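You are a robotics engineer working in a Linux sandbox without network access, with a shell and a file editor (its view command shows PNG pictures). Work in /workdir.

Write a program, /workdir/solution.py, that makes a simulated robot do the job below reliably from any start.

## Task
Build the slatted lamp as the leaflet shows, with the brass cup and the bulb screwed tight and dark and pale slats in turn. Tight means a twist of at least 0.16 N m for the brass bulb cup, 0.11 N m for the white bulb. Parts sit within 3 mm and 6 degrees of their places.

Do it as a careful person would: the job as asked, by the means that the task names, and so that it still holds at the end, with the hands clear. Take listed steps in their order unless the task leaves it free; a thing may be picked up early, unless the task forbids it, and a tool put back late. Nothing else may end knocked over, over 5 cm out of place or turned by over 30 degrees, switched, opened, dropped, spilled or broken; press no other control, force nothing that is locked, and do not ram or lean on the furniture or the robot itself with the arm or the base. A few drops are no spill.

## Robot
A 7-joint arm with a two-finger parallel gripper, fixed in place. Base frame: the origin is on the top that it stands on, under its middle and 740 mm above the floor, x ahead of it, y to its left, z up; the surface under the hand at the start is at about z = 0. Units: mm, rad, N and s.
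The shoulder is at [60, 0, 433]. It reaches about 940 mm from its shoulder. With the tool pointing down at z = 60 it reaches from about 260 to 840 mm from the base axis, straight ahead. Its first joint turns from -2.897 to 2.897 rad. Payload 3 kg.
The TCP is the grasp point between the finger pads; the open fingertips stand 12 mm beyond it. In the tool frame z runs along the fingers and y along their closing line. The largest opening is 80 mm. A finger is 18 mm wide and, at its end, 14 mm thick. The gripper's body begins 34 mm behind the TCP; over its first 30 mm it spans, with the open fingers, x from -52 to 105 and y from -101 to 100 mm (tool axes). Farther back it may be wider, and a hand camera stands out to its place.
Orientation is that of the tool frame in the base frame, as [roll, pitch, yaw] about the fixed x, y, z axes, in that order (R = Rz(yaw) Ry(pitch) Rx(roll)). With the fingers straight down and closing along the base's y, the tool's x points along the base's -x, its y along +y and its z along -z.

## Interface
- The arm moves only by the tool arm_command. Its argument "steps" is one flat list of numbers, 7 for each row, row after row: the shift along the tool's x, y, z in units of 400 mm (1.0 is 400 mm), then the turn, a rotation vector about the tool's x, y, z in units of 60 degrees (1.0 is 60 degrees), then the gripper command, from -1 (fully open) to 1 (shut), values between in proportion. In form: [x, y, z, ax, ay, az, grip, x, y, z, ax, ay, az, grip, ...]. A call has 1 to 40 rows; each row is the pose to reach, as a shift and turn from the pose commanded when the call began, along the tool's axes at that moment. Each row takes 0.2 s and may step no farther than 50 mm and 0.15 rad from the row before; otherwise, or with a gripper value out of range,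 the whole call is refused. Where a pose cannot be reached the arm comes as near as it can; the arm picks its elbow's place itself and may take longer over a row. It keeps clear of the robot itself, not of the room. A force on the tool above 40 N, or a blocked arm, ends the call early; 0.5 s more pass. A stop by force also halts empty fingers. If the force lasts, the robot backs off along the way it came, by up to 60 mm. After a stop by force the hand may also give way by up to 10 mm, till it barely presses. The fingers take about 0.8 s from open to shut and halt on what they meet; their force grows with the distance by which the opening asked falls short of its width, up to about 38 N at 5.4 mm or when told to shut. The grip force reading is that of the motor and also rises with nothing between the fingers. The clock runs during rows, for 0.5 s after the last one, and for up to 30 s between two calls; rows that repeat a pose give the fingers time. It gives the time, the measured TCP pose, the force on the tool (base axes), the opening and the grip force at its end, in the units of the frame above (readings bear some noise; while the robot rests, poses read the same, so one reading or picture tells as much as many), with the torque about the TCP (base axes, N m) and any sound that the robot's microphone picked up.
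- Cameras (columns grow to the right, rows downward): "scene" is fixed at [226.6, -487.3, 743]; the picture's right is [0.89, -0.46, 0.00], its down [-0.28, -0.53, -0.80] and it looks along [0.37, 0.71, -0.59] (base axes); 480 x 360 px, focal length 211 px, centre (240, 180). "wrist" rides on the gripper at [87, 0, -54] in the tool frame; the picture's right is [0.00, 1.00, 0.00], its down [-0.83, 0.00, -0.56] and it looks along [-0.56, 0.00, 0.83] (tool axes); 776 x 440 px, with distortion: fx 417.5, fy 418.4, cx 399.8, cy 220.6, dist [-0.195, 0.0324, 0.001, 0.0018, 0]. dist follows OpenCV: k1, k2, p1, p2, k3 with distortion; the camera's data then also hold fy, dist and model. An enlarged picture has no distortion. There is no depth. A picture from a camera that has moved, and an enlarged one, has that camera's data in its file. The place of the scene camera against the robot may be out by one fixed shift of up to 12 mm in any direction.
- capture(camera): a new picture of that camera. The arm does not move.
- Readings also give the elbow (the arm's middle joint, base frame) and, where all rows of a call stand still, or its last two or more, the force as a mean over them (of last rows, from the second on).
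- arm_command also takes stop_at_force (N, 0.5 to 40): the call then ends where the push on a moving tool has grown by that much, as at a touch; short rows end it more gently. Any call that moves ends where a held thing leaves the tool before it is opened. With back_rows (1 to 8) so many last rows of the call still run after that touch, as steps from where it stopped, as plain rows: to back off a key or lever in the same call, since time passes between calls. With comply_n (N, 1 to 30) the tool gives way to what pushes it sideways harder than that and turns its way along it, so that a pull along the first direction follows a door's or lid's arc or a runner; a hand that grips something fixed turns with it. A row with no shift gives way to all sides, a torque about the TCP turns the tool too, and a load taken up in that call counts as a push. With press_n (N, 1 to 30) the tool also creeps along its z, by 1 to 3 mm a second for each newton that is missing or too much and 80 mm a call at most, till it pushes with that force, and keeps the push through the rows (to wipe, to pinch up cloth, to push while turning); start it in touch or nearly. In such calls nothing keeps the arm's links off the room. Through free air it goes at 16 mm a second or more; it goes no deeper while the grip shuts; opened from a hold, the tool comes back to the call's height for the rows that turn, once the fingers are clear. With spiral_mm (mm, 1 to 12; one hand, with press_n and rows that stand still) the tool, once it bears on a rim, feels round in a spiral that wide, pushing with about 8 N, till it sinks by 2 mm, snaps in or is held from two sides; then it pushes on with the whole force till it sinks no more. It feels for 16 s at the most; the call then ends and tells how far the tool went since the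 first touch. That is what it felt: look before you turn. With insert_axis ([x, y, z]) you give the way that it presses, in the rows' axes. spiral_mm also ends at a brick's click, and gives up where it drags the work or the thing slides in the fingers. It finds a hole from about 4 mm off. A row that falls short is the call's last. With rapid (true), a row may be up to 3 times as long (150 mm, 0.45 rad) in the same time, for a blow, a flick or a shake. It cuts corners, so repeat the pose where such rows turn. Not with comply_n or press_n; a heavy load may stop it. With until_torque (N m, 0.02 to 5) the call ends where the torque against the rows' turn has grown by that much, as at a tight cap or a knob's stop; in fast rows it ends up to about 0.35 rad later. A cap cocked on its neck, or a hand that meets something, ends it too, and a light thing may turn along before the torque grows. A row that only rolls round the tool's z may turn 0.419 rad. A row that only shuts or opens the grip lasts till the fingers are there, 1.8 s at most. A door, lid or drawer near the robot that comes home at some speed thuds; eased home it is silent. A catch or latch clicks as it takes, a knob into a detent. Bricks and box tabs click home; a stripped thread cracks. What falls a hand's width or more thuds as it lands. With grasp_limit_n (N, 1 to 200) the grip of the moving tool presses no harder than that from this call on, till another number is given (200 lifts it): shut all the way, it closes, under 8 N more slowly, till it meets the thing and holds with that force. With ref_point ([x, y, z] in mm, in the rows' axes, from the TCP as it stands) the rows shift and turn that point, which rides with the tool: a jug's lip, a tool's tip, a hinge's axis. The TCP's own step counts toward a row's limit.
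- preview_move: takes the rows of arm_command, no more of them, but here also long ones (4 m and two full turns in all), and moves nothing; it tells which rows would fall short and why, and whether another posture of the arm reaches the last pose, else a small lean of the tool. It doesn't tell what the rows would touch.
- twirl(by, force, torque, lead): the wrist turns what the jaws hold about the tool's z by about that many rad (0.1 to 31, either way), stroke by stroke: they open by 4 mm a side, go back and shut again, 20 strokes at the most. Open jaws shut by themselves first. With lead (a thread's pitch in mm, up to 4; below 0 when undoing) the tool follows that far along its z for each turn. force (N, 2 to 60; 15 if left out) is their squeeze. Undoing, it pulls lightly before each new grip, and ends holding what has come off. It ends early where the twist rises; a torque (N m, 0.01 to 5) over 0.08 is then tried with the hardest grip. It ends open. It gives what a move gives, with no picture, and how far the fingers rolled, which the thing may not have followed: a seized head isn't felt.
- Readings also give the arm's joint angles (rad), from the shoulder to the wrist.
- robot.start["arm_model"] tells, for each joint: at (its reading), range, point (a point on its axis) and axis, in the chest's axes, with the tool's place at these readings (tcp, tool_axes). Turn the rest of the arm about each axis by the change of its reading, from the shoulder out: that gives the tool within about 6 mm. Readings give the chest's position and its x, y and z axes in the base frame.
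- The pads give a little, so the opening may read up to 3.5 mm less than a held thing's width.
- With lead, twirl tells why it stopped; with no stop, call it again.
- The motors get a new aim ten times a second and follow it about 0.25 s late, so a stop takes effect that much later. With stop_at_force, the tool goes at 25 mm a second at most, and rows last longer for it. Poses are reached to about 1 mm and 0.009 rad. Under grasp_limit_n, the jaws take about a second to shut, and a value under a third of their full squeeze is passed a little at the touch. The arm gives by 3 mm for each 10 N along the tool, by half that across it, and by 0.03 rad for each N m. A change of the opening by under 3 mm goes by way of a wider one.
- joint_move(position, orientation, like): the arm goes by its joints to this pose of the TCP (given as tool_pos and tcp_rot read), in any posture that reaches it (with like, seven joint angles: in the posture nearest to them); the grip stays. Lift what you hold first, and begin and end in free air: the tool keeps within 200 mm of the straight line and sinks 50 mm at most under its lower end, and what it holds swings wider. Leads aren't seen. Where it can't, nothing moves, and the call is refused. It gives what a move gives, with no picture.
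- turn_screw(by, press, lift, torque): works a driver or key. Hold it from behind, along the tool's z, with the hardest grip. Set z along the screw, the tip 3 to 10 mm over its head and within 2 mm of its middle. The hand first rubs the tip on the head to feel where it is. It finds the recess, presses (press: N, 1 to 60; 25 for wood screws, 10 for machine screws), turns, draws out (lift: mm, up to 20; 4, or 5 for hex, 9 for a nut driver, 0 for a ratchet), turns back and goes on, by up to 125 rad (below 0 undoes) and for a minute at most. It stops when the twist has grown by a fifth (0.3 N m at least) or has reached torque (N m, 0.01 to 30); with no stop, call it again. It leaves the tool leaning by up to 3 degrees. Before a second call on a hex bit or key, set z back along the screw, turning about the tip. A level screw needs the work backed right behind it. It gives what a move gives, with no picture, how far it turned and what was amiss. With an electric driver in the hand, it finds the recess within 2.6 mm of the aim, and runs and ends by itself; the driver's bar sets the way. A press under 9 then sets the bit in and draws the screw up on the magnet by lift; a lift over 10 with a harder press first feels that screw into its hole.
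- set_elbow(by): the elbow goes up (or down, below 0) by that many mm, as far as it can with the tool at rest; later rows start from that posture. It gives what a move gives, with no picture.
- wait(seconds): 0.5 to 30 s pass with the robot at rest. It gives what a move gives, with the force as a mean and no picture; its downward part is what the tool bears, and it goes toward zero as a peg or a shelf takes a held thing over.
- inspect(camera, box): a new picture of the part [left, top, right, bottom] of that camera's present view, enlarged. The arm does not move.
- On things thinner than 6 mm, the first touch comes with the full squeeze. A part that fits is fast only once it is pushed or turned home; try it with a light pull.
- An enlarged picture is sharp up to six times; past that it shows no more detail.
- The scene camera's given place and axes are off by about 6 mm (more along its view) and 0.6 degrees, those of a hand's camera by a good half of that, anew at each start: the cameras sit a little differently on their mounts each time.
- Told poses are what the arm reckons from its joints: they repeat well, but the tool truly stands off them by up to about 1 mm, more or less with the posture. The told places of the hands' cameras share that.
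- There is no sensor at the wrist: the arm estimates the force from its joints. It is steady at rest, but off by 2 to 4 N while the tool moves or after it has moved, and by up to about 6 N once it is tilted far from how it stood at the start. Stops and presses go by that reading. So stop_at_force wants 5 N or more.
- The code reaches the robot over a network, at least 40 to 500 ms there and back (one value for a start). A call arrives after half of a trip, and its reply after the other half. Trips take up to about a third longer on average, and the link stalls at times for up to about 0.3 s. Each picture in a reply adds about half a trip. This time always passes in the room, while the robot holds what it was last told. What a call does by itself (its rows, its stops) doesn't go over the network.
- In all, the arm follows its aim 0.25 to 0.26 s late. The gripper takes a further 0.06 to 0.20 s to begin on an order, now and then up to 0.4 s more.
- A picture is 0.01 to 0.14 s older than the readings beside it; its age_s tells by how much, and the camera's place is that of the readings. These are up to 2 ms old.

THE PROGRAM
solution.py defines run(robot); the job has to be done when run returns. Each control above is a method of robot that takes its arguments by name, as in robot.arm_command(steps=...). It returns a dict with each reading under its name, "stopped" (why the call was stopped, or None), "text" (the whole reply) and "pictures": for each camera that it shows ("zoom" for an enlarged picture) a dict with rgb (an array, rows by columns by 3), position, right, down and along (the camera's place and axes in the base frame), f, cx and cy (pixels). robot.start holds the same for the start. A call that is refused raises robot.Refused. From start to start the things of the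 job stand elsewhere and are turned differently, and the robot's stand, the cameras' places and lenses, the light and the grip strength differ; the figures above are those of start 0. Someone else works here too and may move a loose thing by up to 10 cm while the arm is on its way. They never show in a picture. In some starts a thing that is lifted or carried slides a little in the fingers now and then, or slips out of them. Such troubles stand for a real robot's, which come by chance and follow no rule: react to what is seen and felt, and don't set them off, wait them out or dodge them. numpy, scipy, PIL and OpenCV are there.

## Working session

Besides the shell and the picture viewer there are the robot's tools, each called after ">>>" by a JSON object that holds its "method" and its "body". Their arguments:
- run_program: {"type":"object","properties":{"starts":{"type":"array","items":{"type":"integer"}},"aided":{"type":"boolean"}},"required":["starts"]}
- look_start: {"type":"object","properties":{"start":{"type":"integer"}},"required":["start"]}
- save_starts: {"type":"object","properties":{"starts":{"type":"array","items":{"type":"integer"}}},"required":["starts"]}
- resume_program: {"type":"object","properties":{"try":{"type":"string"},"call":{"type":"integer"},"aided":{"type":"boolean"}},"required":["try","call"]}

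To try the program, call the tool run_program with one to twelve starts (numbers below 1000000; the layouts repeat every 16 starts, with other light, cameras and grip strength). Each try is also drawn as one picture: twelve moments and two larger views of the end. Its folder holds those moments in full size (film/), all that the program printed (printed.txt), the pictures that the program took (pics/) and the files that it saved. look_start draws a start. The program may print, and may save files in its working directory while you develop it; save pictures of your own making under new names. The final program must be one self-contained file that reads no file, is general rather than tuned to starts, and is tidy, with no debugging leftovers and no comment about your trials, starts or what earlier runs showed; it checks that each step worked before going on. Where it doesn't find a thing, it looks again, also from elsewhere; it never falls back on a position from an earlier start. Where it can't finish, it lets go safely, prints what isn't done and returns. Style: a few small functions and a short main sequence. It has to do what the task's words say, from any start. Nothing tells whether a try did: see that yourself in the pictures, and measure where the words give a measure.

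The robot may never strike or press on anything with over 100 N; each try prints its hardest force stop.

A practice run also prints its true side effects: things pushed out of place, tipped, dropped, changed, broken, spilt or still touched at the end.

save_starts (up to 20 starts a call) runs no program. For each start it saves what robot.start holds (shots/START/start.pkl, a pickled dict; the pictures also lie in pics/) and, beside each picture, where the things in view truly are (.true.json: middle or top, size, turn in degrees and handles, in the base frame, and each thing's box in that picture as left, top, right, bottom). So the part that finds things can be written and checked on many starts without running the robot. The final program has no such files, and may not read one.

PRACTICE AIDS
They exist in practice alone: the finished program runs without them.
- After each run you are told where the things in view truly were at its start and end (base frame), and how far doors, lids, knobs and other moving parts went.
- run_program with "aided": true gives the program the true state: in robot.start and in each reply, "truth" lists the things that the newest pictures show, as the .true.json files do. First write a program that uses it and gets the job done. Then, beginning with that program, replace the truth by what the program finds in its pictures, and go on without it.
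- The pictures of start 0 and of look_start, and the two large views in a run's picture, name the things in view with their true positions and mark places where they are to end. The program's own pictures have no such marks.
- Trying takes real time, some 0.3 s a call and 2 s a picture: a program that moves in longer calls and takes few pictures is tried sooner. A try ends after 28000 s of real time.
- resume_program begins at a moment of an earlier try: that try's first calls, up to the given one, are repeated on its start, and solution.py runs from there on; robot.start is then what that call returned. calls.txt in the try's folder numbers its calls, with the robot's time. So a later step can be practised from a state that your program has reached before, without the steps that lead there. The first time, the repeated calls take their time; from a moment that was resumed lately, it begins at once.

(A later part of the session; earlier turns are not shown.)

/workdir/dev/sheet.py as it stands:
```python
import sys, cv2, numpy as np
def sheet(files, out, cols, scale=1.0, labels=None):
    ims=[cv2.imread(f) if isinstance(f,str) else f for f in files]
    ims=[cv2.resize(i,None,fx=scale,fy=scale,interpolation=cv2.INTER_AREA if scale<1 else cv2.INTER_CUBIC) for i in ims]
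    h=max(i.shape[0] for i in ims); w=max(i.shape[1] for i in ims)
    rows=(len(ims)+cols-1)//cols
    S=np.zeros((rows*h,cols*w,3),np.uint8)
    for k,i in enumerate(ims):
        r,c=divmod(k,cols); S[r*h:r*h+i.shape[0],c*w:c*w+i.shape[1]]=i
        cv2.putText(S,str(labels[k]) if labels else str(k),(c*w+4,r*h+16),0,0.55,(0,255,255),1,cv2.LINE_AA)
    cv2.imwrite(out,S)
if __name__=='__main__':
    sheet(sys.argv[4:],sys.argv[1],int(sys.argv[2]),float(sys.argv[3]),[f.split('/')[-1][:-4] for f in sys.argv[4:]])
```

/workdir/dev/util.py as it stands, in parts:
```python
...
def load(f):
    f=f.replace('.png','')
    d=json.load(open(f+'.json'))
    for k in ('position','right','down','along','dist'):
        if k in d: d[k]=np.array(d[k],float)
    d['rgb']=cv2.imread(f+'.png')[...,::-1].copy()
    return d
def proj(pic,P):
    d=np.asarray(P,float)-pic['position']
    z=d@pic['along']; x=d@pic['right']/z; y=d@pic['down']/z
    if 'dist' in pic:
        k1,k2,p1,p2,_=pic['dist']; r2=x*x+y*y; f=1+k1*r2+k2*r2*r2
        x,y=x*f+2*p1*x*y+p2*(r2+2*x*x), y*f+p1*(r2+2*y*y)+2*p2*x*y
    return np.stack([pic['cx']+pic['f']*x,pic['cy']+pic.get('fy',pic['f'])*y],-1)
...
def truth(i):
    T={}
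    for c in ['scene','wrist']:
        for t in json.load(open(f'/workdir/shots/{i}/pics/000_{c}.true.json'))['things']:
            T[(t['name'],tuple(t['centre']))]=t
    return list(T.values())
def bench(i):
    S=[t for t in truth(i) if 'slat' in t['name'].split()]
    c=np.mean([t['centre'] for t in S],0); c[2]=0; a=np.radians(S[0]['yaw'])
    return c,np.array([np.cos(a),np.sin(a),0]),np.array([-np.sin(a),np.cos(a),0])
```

>>> {"method": "run_program", "body": {"starts": [16,1], "aided": true}}

```text
start 16: the program ran to its end; ended at 14 s after 9 calls; force stops 1, the hardest at 54 N; side effects: none; picture: runs/015_start16/film.png
truly, at the start (base frame, mm): weighted lamp foot middle [337.0, 274.0, 94.0], turned 102.0 degrees; walnut cone middle [764.0, 421.0, 14.0], turned -52.0 degrees; maple ball middle [625.0, 89.0, 20.0], turned -80.0 degrees; red disc middle [543.0, 473.0, 8.0], turned -15.0 degrees; cherry spool middle [565.0, 263.0, 16.0], turned -47.0 degrees; slotted hub middle [664.0, 560.0, 12.0], turned 67.0 degrees; walnut slat middle [435.0, 145.0, 62.0], turned -135.0 degrees; maple slat middle [350.0, 60.0, 62.0], turned -135.0 degrees; walnut slat middle [442.0, 53.0, 62.0], turned -135.0 degrees; maple slat middle [392.0, 103.0, 62.0], turned -135.0 degrees; walnut slat middle [308.0, 18.0, 62.0], turned -135.0 degrees; maple slat middle [484.0, 96.0, 62.0], turned -135.0 degrees; walnut slat middle [400.0, 11.0, 62.0], turned -135.0 degrees; maple slat middle [357.0, -32.0, 62.0], turned -135.0 degrees; brass bulb cup middle [501.0, 47.0, 24.0], turned 69.0 degrees; white bulb middle [569.0, 380.0, 40.0], turned -139.0 degrees
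truly, at the end (base frame, mm): weighted lamp foot middle [337.0, 274.0, 94.0], turned 102.0 degrees; walnut cone middle [764.0, 421.0, 14.0], turned -52.0 degrees; maple ball middle [625.0, 89.0, 20.0], turned -80.0 degrees; red disc middle [543.0, 473.0, 8.0], turned -15.0 degrees; cherry spool middle [565.0, 263.0, 16.0], turned -47.0 degrees; slotted hub middle [664.0, 560.0, 12.0], turned 67.0 degrees; walnut slat middle [435.0, 145.0, 62.0], turned -135.0 degrees; maple slat middle [350.0, 60.0, 62.0], turned -135.0 degrees; walnut slat middle [442.0, 53.0, 62.0], turned -135.0 degrees; maple slat middle [392.0, 103.0, 62.0], turned -135.0 degrees; walnut slat middle [308.0, 18.0, 62.0], turned -135.0 degrees; maple slat middle [484.0, 96.0, 62.0], turned -135.0 degrees; walnut slat middle [400.0, 11.0, 62.0], turned -135.0 degrees; maple slat middle [357.0, -32.0, 62.0], turned -135.0 degrees; brass bulb cup middle [501.0, 47.0, 24.0], turned 69.0 degrees; white bulb middle [569.0, 380.0, 40.0], turned -139.0 degrees
[ 228.5 -487.4  744.3]
 6.5 [599.7, -0.3, 449.6] [3.14, 0.977, 0.616] F [0.5, 1.8, 0.0] T [-0.26, 0.15, -0.19] w 79.9 0.0 [-0.543, 0.969, 1.285, 1.203, -0.99, 2.534, -3.232]
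 8.1 [600.1, -0.3, 450.1] [-3.131, 1.213, 0.93] F [-0.4, -0.9, 1.0] T [0.06, -0.17, -0.31] w 79.9 0.2 [-0.504, 1.079, 1.401, 1.326, -1.401, 2.728, -3.519]
 10.6 [449.5, 350.4, 500.5] [-3.134, 1.08, 1.091] F [0.4, 1.4, 1.0] T [0.21, -0.15, -0.23] w 79.9 0.1 [0.374, 0.885, 0.969, 0.913, -0.693, 2.691, -3.147]
 13.1 [613.3, -43.8, 436.6] [-3.136, 1.019, 0.407] F [-3.1, 5.9, 1.7] T [-0.09, -0.17, 0.32] w 79.9 0.1 [-0.447, 0.965, 1.019, 0.983, -0.864, 2.545, -3.248]
it found no way there; nothing moved

start 1: the program ran to its end; ended at 8 s after 9 calls; force stops 1, the hardest at 40 N; side effects: none; picture: runs/015_start1/film.png
truly, at the start (base frame, mm): weighted lamp foot middle [47.0, 460.0, 94.0], turned -130.0 degrees; walnut cone middle [351.0, 304.0, 14.0], turned 2.0 degrees; maple ball middle [350.0, 525.0, 20.0], turned 139.0 degrees; red disc middle [86.0, 612.0, 8.0], turned 41.0 degrees; cherry spool middle [199.0, 798.0, 16.0], turned -10.0 degrees; slotted hub middle [80.0, 790.0, 12.0], turned 64.0 degrees; walnut slat middle [205.0, 310.0, 62.0], turned -90.0 degrees; maple slat middle [205.0, 190.0, 62.0], turned -90.0 degrees; walnut slat middle [275.0, 250.0, 62.0], turned -90.0 degrees; maple slat middle [205.0, 250.0, 62.0], turned -90.0 degrees; walnut slat middle [205.0, 130.0, 62.0], turned -90.0 degrees; maple slat middle [275.0, 310.0, 62.0], turned -90.0 degrees; walnut slat middle [275.0, 190.0, 62.0], turned -90.0 degrees; maple slat middle [275.0, 130.0, 62.0], turned -90.0 degrees; brass bulb cup middle [231.0, 514.0, 24.0], turned -48.0 degrees; white bulb middle [193.0, 444.0, 40.0], turned -16.0 degrees
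truly, at the end (base frame, mm): weighted lamp foot middle [47.0, 460.0, 94.0], turned -130.0 degrees; walnut cone middle [351.0, 304.0, 14.0], turned 2.0 degrees; maple ball middle [350.0, 525.0, 20.0], turned 139.0 degrees; red disc middle [86.0, 612.0, 8.0], turned 41.0 degrees; cherry spool middle [199.0, 798.0, 16.0], turned -10.0 degrees; slotted hub middle [80.0, 790.0, 12.0], turned 64.0 degrees; walnut slat middle [205.0, 310.0, 62.0], turned -90.0 degrees; maple slat middle [205.0, 190.0, 62.0], turned -90.0 degrees; walnut slat middle [275.0, 250.0, 62.0], turned -90.0 degrees; maple slat middle [205.0, 250.0, 62.0], turned -90.0 degrees; walnut slat middle [205.0, 130.0, 62.0], turned -90.0 degrees; maple slat middle [275.0, 310.0, 62.0], turned -90.0 degrees; walnut slat middle [275.0, 190.0, 62.0], turned -90.0 degrees; maple slat middle [275.0, 130.0, 62.0], turned -90.0 degrees; brass bulb cup middle [231.0, 514.0, 24.0], turned -48.0 degrees; white bulb middle [193.0, 444.0, 40.0], turned -16.0 degrees
[396.  643.1 577.7]
 3.6 [419.7, 366.9, 325.0] [2.597, -0.225, -1.66] F [0.4, -2.7, 0.4] T [0.23, -0.05, -0.2] w 80.0 0.3 [0.04, 0.435, 0.74, 1.876, 0.002, 1.45, -0.611]
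 4.9 [417.7, 367.8, 326.8] [2.579, -0.204, -1.628] F [-0.6, -2.5, -1.6] T [0.22, -0.01, -0.1] w 80.0 0.0 [0.035, 0.435, 0.747, 1.874, 0.01, 1.457, -0.646]
 6.1 [416.9, 367.1, 327.5] [2.574, -0.203, -1.618] F [0.2, -1.9, -0.7] T [0.21, 0.07, -0.08] w 80.0 0.1 [0.033, 0.435, 0.749, 1.874, 0.01, 1.464, -0.654]
 7.3 [416.2, 368.4, 328.6] [2.566, -0.189, -1.592] F [-2.0, -3.0, -2.0] T [0.28, -0.09, -0.07] w 80.0 0.0 [0.033, 0.438, 0.754, 1.869, 0.009, 1.471, -0.681]
it found no way there; nothing moved
```

```bash
cd /workdir && ls runs/015_start16/pics runs/015_start1/pics && python3 dev/sheet.py dev/s.png 3 0.65 runs/015_start16/pics/00[2468]_wrist.png runs/015_start1/pics/00[28]_wrist.png
```

```text
runs/015_start1/pics:
000_scene.json
000_scene.png
000_wrist.json
000_wrist.png
002_wrist.json
002_wrist.png
004_wrist.json
004_wrist.png
007_wrist.json
007_wrist.png
009_wrist.json
009_wrist.png

runs/015_start16/pics:
000_scene.json
000_scene.png
000_wrist.json
000_wrist.png
003_wrist.json
003_wrist.png
005_wrist.json
005_wrist.png
007_wrist.json
007_wrist.png
010_wrist.json
010_wrist.png[ WARN:0@0.022] global loadsave.cpp:275 findDecoder imread_('runs/015_start16/pics/00[2468]_wrist.png'): can't open/read file: check file path/integrity
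Traceback (most recent call last):
  File "/workdir/dev/sheet.py", line 13, in <module>
    sheet(sys.argv[4:],sys.argv[1],int(sys.argv[2]),float(sys.argv[3]),[f.split('/')[-1][:-4] for f in sys.argv[4:]])
    ~~~~~^^^^^^^^^^^^^^^^^^^^^^^^^^^^^^^^^^^^^^^^^^^^^^^^^^^^^^^^^^^^^^^^^^^^^^^^^^^^^^^^^^^^^^^^^^^^^^^^^^^^^^^^^^^^
  File "/workdir/dev/sheet.py", line 4, in sheet
    ims=[cv2.resize(i,None,fx=scale,fy=scale,interpolation=cv2.INTER_AREA if scale<1 else cv2.INTER_CUBIC) for i in ims]
         ~~~~~~~~~~^^^^^^^^^^^^^^^^^^^^^^^^^^^^^^^^^^^^^^^^^^^^^^^^^^^^^^^^^^^^^^^^^^^^^^^^^^^^^^^^^^^^^^^
cv2.error: OpenCV(4.12.0) /io/opencv/modules/imgproc/src/resize.cpp:4208: error: (-215:Assertion failed) !ssize.empty() in function 'resize'
```

View /workdir/dev/s.png

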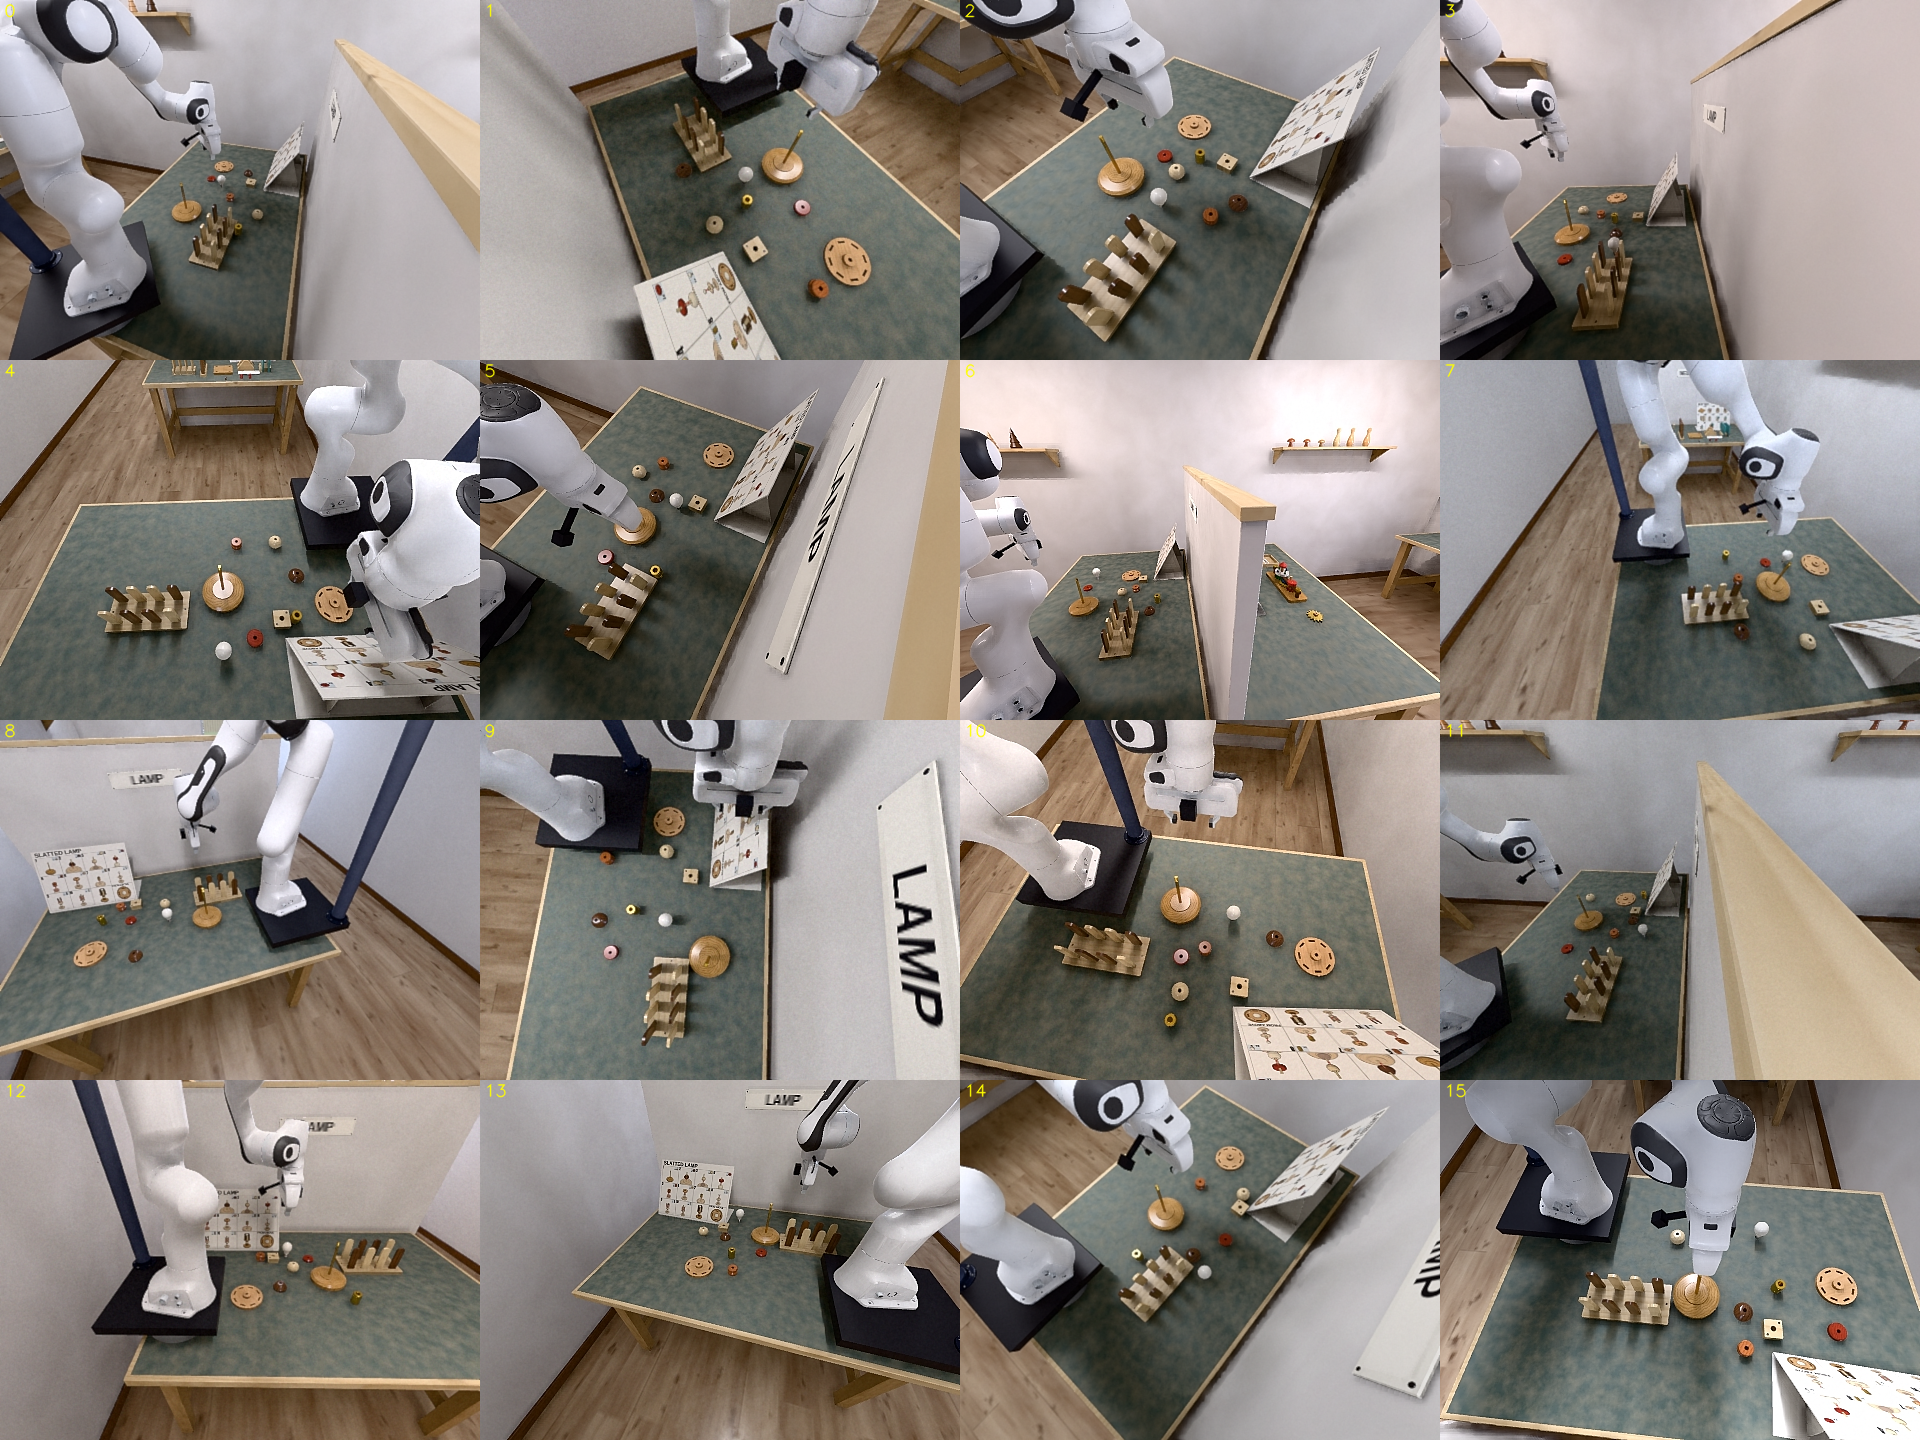

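View /workdir/runs/015_start16/film.png

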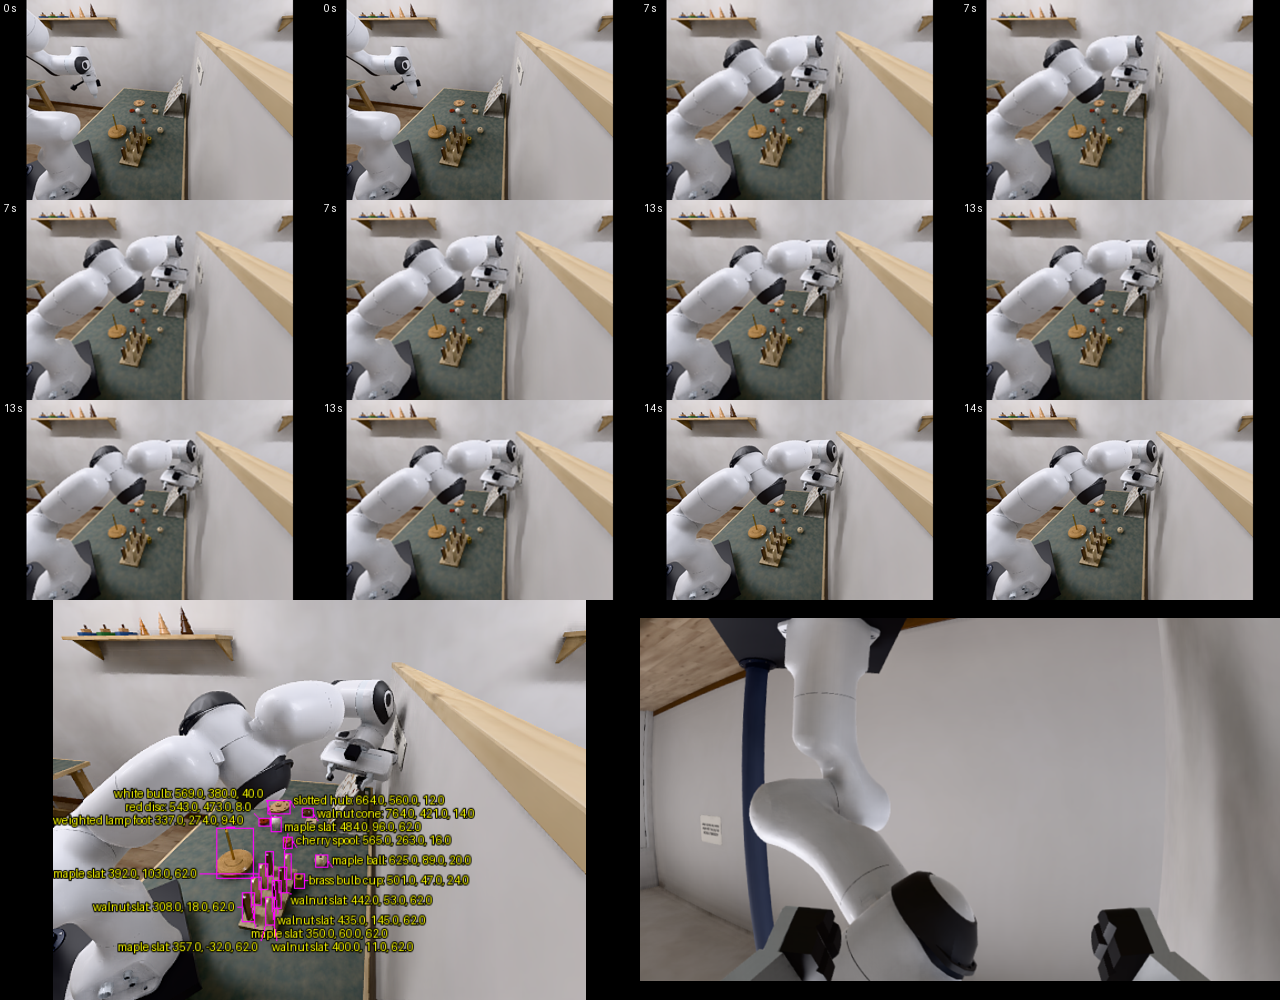

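```bash
cd /workdir && cat > dev/t.py <<'EOF'
from util import *
from sheet import sheet
ims=[]
def line(im,p,a,b,c,s):
    P=np.linspace(a,b,30); d=(P-p['position'])@p['along']; P=P[d>50]
    if len(P)>1: cv2.polylines(im,[(proj(p,P)*s).astype(np.int32)],False,c,1,cv2.LINE_AA)
for f in [f'shots/{i}/pics/000_scene' for i in (7,8,9,10,12,15)]:
    p=load(f); s=2; im=cv2.resize(p['rgb'][...,::-1],None,fx=s,fy=s,interpolation=cv2.INTER_CUBIC)
    im=(255*(im/255.)**.6).astype(np.uint8)
    line(im,p,[-200,130,100],[-200,130,1200],(0,255,255),s)
    C=[(-230,-170),(110,-170),(110,170),(-230,170)]
    for k in range(4):
        line(im,p,[*C[k],100],[*C[k-1],100],(0,0,255),s)
        line(im,p,[*C[k],80],[*C[k-1],80],(0,255,0),s)
    ims.append(im[:600,:700] if 0 else im)
sheet(ims,'dev/s.png',3,0.7)
EOF
python3 dev/t.py
```

```text
(no output)
```

View /workdir/dev/s.png

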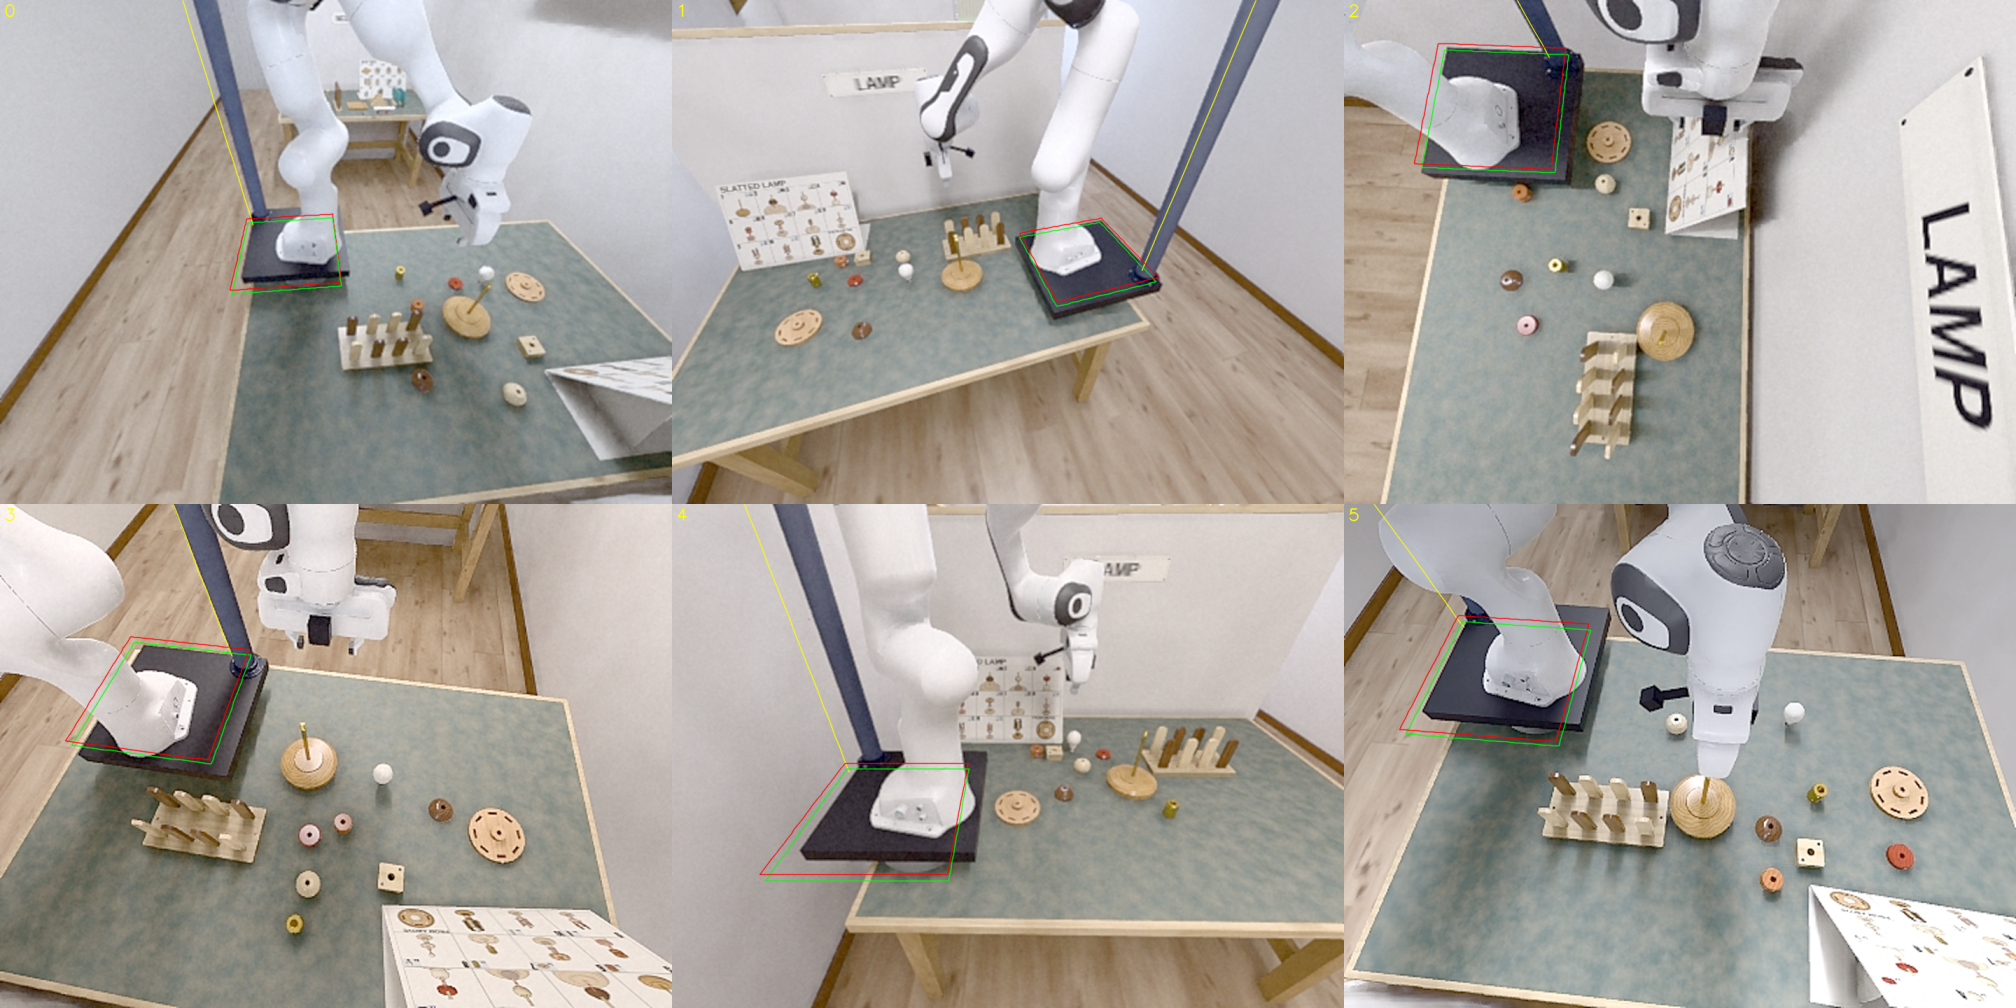

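```bash
cd /workdir && cat > dev/t.py <<'EOF'
from util import *
pts={7:[(241,272),(348,268),(260,215)],8:[(1054,310),(1160,285),(1016,240),(1140,273)],9:[(1447,48),(1578,55),(1562,176),(1421,170),(1560,68)],
10:[(139,645),(267,662),(231,760),(80,745),(246,666)],12:[(803,850),(975,852),(985,753),(873,762)],15:[(1423,707),(1590,720),(1607,608)]}
for z in (100,):
  for i,L in pts.items():
    p=load(f'shots/{i}/pics/000_scene'); o=[]
    for u,v in L:
        u=(u%672)/1.4; v=(v%504)/1.4
        d=p['along']+p['right']*(u-p['cx'])/p['f']+p['down']*(v-p['cy'])/p['f']
        o.append((p['position']+d*(z-p['position'][2])/d[2])[:2].round())
    print(z,i,*o)
EOF
python3 dev/t.py; python3 - <<'EOF'
import sys; sys.path.insert(0,'/workdir/dev')
from util import *
for i in range(16):
    c,u,v=bench(i); T=truth(i)
    f=[t for t in T if 'foot' in t['name']][0]
    d=np.array([60,0,0])-c
    print(i,'rack',c[:2].round(),'u',round(np.degrees(np.arctan2(u[1],u[0]))),'shoulder uv',round(d@u),round(d@v),'wall dist',325-round(d@v),'foot',np.round(f['centre'][:2]),round(np.hypot(f['centre'][0]-60,f['centre'][1])), 'az',sorted(round(np.degrees(np.arctan2(t['centre'][1],t['centre'][0]-60))) for t in T)[::len(T)-1])
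EOF
```

```text
100 7 [-208. -100.] [ 137. -115.] [-181.  190.]
100 8 [131. 193.] [-213.  198.] [ 135. -135.] [-187.  137.]
100 9 [-217. -144.] [-211.  205.] [126. 198.] [ 126. -151.] [-171.  161.]
100 10 [-203. -134.] [-193.  228.] [102. 220.] [ 115. -132.] [-172.  177.]
100 12 [-183. -116.] [ 155. -121.] [153. 221.] [-155.  176.]
100 15 [-204. -110.] [ 170. -111.] [146. 230.]
0 rack [396.  57.] u -135 shoulder uv 278 -197 wall dist 522 foot [337. 274.] 390 az [-6, 45]
1 rack [240. 220.] u -90 shoulder uv 220 -180 wall dist 505 foot [ 47. 460.] 460 az [31, 92]
2 rack [ 220. -290.] u 180 shoulder uv 160 -290 wall dist 615 foot [419. -84.] 369 az [-78, -13]
3 rack [ 290. -120.] u -135 shoulder uv 78 -248 wall dist 573 foot [335. 246.] 369 az [-48, 46]
4 rack [680. 390.] u 0 shoulder uv -620 -390 wall dist 715 foot [442. 333.] 507 az [23, 87]
5 rack [ 170. -340.] u 180 shoulder uv 110 -340 wall dist 665 foot [ 421. -233.] 430 az [-87, -12]
6 rack [396.  57.] u -135 shoulder uv 278 -197 wall dist 522 foot [375. 367.] 484 az [-6, 52]
7 rack [ 220. -340.] u 180 shoulder uv 160 -340 wall dist 665 foot [ 498. -275.] 517 az [-79, -14]
8 rack [ 270. -240.] u 180 shoulder uv 210 -240 wall dist 565 foot [353. -85.] 305 az [-66, 4]
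9 rack [630. 340.] u 0 shoulder uv -570 -340 wall dist 665 foot [492. 471.] 639 az [11, 103]
10 rack [240. 170.] u -90 shoulder uv 170 -180 wall dist 505 foot [ 45. 369.] 369 az [20, 92]
11 rack [ 396. -156.] u -135 shoulder uv 128 -348 wall dist 673 foot [499. 216.] 489 az [-39, 38]
12 rack [780. 290.] u 0 shoulder uv -720 -290 wall dist 615 foot [571. 189.] 545 az [6, 55]
13 rack [ 170. -290.] u 180 shoulder uv 110 -290 wall dist 615 foot [ 369. -313.] 440 az [-86, -3]
14 rack [ 220. -290.] u 180 shoulder uv 160 -290 wall dist 615 foot [ 437. -128.] 398 az [-78, -12]
15 rack [ 220. -290.] u 180 shoulder uv 160 -290 wall dist 615 foot [ 420. -254.] 441 az [-78, -3]
```

```bash
cd /workdir
cat > dev/t.py <<'EOF'
from util import *
from sheet import sheet
ims=[]
def line(im,p,a,b,c,s):
    P=np.linspace(a,b,30); d=(P-p['position'])@p['along']; P=P[d>50]
    if len(P)>1: cv2.polylines(im,[(proj(p,P)*s).astype(np.int32)],False,c,1,cv2.LINE_AA)
for i in (2,5,8,9,11,14):
    p=load(f'shots/{i}/pics/000_scene'); s=2; im=cv2.resize(p['rgb'][...,::-1],None,fx=s,fy=s,interpolation=cv2.INTER_CUBIC)
    c,u,v=bench(i); W=lambda a,b,z:c+a*u+b*v+[0,0,z]
    C=[(-860,103,0),(-430,103,0),(-430,250,270),(-860,250,270)]
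    for k in range(4): line(im,p,W(*C[k]),W(*C[k-1]),(0,0,255),s)
    for z in (0,600): line(im,p,W(-885,325,z),W(500,325,z),(0,255,0),s)
    ims.append(im)
sheet(ims,'dev/s.png',3,0.7)
EOF
python3 dev/t.py
```

```text
(no output)
```

View /workdir/dev/s.png

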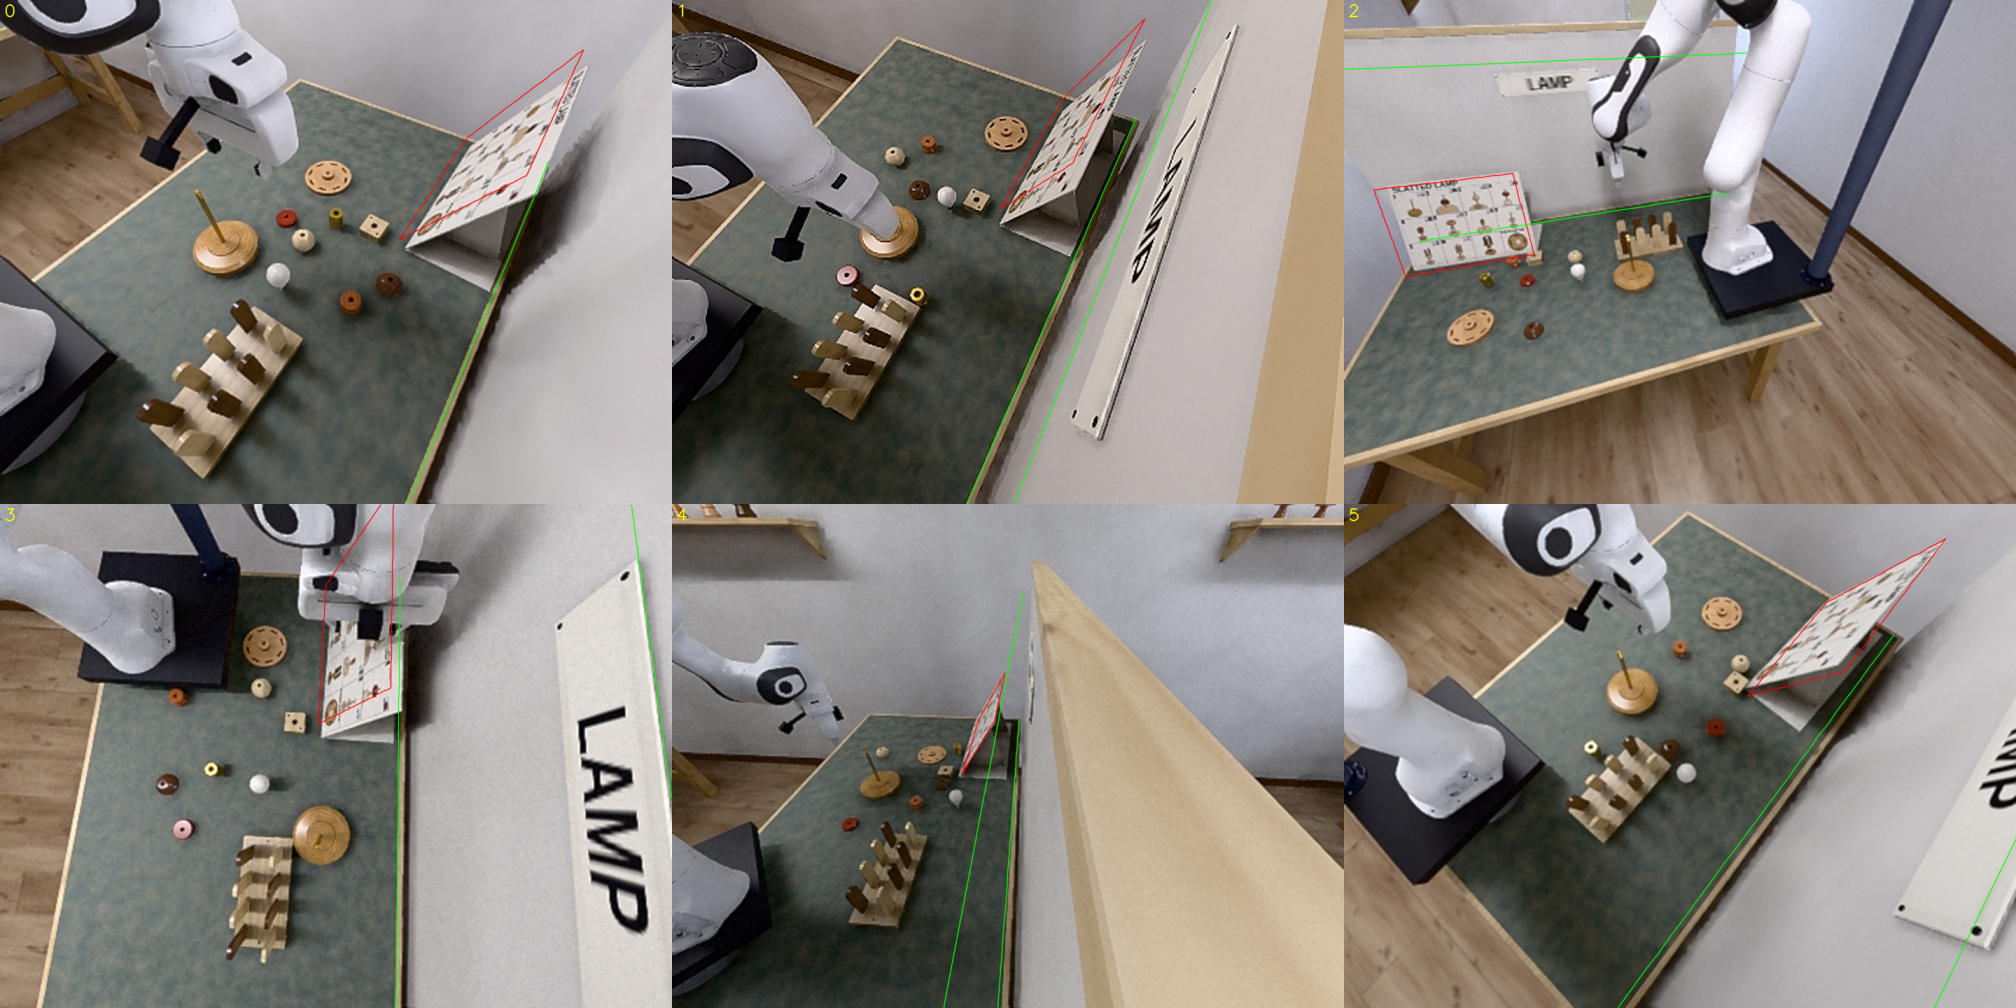

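```bash
cd /workdir && python3 - <<'EOF'
import sys; sys.path.insert(0,'/workdir/dev')
from util import *
T=truth(0)
seen=set()
for t in T:
    if t['name'] in ('slotted hub','walnut slat','white bulb') and t['name'] not in seen: seen.add(t['name']); print(t)
s=pickle.load(open('shots/0/start.pkl','rb'))
print(s['arm_model']); print({k:(v if k!='rgb' else v.shape) for k,v in s['pictures']['wrist'].items()})
EOF
nproc; free -g | head -2; cat runs/007_start2/printed.txt | cut -c1-420 | head -30
```

```text
{'name': 'slotted hub', 'centre': [664.0, 560.0, 12.0], 'size': [120.0, 120.0, 24.0], 'yaw': 67.0, 'tilt': 0, 'foot_top_z': [0.0, 24.0], 'box': [591, 204, 693, 297]}
{'name': 'walnut slat', 'centre': [435.0, 145.0, 62.0], 'size': [30.0, 8.0, 115.0], 'yaw': -135.0, 'tilt': 0, 'foot_top_z': [5.0, 120.0], 'box': [144, 15, 244, 86]}
{'name': 'white bulb', 'centre': [569.0, 380.0, 40.0], 'size': [45.0, 43.0, 80.0], 'yaw': -139.0, 'tilt': 0, 'foot_top_z': [0.0, 80.0], 'box': [487, 168, 540, 231]}
{'at': [0.57561, 0.08238, 0.02723, 2.34799, -0.00367, 0.71122, 0.60406], 'range': [[-2.86234, 2.86234], [-1.72788, 1.72788], [-2.86234, 2.86234], [0.10472, 3.03687], [-2.86234, 2.86234], [-0.57596, 3.12414], [-3.64774, 2.07694]], 'point': [[60.0, 0.0, 0.0], [60.0, 0.0, 0.0], [81.8, 14.2, 315.0], [149.5, 60.8, 308.2], [407.2, 238.7, 71.1], [407.2, 238.7, 71.1], [479.6, 288.8, -35.9]], 'axis': [[0.0, 0.0, 1.0], [-0.5443, 0.8389, 0.0], [0.069, 0.0448, 0.9966], [-0.5668, 0.8239, 0.0022], [0.5368, 0.3714, -0.7576], [-0.5691, 0.8223, -0.0002], [0.0001, -0.0001, -1.0]], 'slides': [False, False, False, False, False, False, False], 'tcp': [479.6, 288.8, -135.9], 'tool_axes': [[-1.0, -0.0013, -0.0001], [-0.0013, 1.0, -0.0001], [0.0001, -0.0001, -1.0]]}
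{'position': array([393.4, 288.7, 350.9]), 'right': array([-0.,  1.,  0.]), 'down': array([0.83, 0.  , 0.56]), 'along': array([ 0.56,  0.  , -0.83]), 'f': 417.5, 'cx': 399.8, 'cy': 220.6, 'fy': 418.4, 'dist': array([-0.2 ,  0.03,  0.  ,  0.  ,  0.  ]), 'model': 'radial', 'age_s': 0.102, 'rgb': (440, 776, 3)}
2
               total        used        free      shared  buff/cache   available
Mem:               3           0           3           0           0           3
brass bulb cup 99.5 [609.3, -252.4, 33.2] [-3.14, -0.003, 2.438] F [-0.5, 0.7, 0.4] T [-0.3, -0.12, 0.06] w 49.9 0.1 [-0.368, 0.895, -0.054, 1.866, 0.112, 0.386, 0.199]
 grip 101.2 [609.4, -252.2, 33.3] [-3.14, -0.002, 2.447] F [-1.6, 1.1, 0.9] T [-0.24, -0.15, 0.09] w 29.5 41.8 [-0.368, 0.895, -0.052, 1.868, 0.108, 0.386, 0.192]
    {'stopped': None, 'mean force': [-1.31, 0.99, 0.81]}
 over 106.9 [419.1, -83.2, 229.6] [-3.14, -0.004, 3.138] F [2.2, -2.4, -1.1] T [0.04, 0.16, 0.22] w 29.5 42.4 [-0.185, -0.098, -0.045, 2.826, -0.017, 0.415, -0.213]
{'centre': [419.0, -83.0, 220.0], 'yaw': 47.0, 'tilt': 0, 'foot_top_z': [196.0, 243.0]}
STOP stopped in row 1: the force on the tool changed by as much as was asked; the commanded pose now lies on the row's line, as far along as the tool got
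 down 109.6 [418.9, -83.9, 219.9] [-3.14, -0.004, 3.14] F [-0.1, -0.4, -0.2] T [-0.14, -0.07, 0.17] w 29.5 42.1 [-0.185, -0.061, -0.047, 2.824, -0.014, 0.38, -0.216]
    {'stopped': "stopped in row 1: the force on the tool changed by as much as was asked; the commanded pose now lies on the row's line, as far along as the tool got"}
{'centre': [419.0, -84.0, 210.0], 'yaw': 47.0, 'tilt': 0, 'foot_top_z': [186.0, 234.0]}
 spiral 127.3 [418.1, -84.4, 211.2] [-3.136, 0.01, 3.131] F [5.9, -3.8, 7.8] T [-0.27, -0.24, 0.26] w 29.4 41.9 [-0.182, -0.035, -0.051, 2.836, -0.014, 0.328, -0.209]
    {'stopped': None, 'mean force': [-0.54, -1.38, 6.15], 'the tool went since the first touch': [-1.0, 0.4, 0.4]}
{'centre': [418.0, -84.0, 201.0], 'yaw': 46.0, 'tilt': 0, 'foot_top_z': [178.0, 225.0]}
 twirl 156.8 [418.3, -84.8, 210.3] [-3.142, -0.004, -2.861] F [-0.1, -1.2, 0.2] T [-0.01, -0.08, 0.04] w 45.6 0.1 [-0.143, -0.028, -0.091, 2.826, -0.01, 0.347, -0.506]
    {'stopped': None, 'mean force': [0.34, -1.17, -0.27], 'fingers rolled': 6.004, 'strokes': 4}
{'centre': [419.0, -84.0, 199.0], 'yaw': 62.0, 'tilt': 0, 'foot_top_z': [176.0, 223.0]} {'centre': [419.0, -85.0, 161.0], 'yaw': -119.0, 'tilt': 0, 'foot_top_z': [149.0, 173.0]} {'centre': [419.0, -84.0, 94.0], 'yaw': -83.0, 'tilt': 0, 'foot_top_z': [0.0, 188.0]}
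clock: 156.8
tool_pos: [418.3, -84.8, 210.3]
tcp_rot: [-3.142, -0.004, -2.861]
wrist_force: [-0.1, -1.2, 0.2]
mean force: [0.34, -1.17, -0.27]
ft_torque: [-0.01, -0.08, 0.04]
width: 45.6
grip_force: 0.1
joint angles: [-0.143, -0.028, -0.091, 2.826, -0.01, 0.347, -0.506]
elbow: [131.9, -18.1, 751.0]
chest position: [0.2, -0.1, 433.1]
chest axes: [[1.0, 0.0, 0.0], [0.0, 1.0, 0.0], [0.0, 0.0, 1.0]]
fingers rolled: 6.004
strokes: 4
 twirl 219.9 [419.5, -83.1, 205.5] [3.141, -0.003, -2.649] F [-0.9, -1.1, 0.3] T [0.0, -0.11, 0.18] w 45.4 0.0 [-0.122, -0.009, -0.106, 2.824, -0.01, 0.328, -0.71]
```

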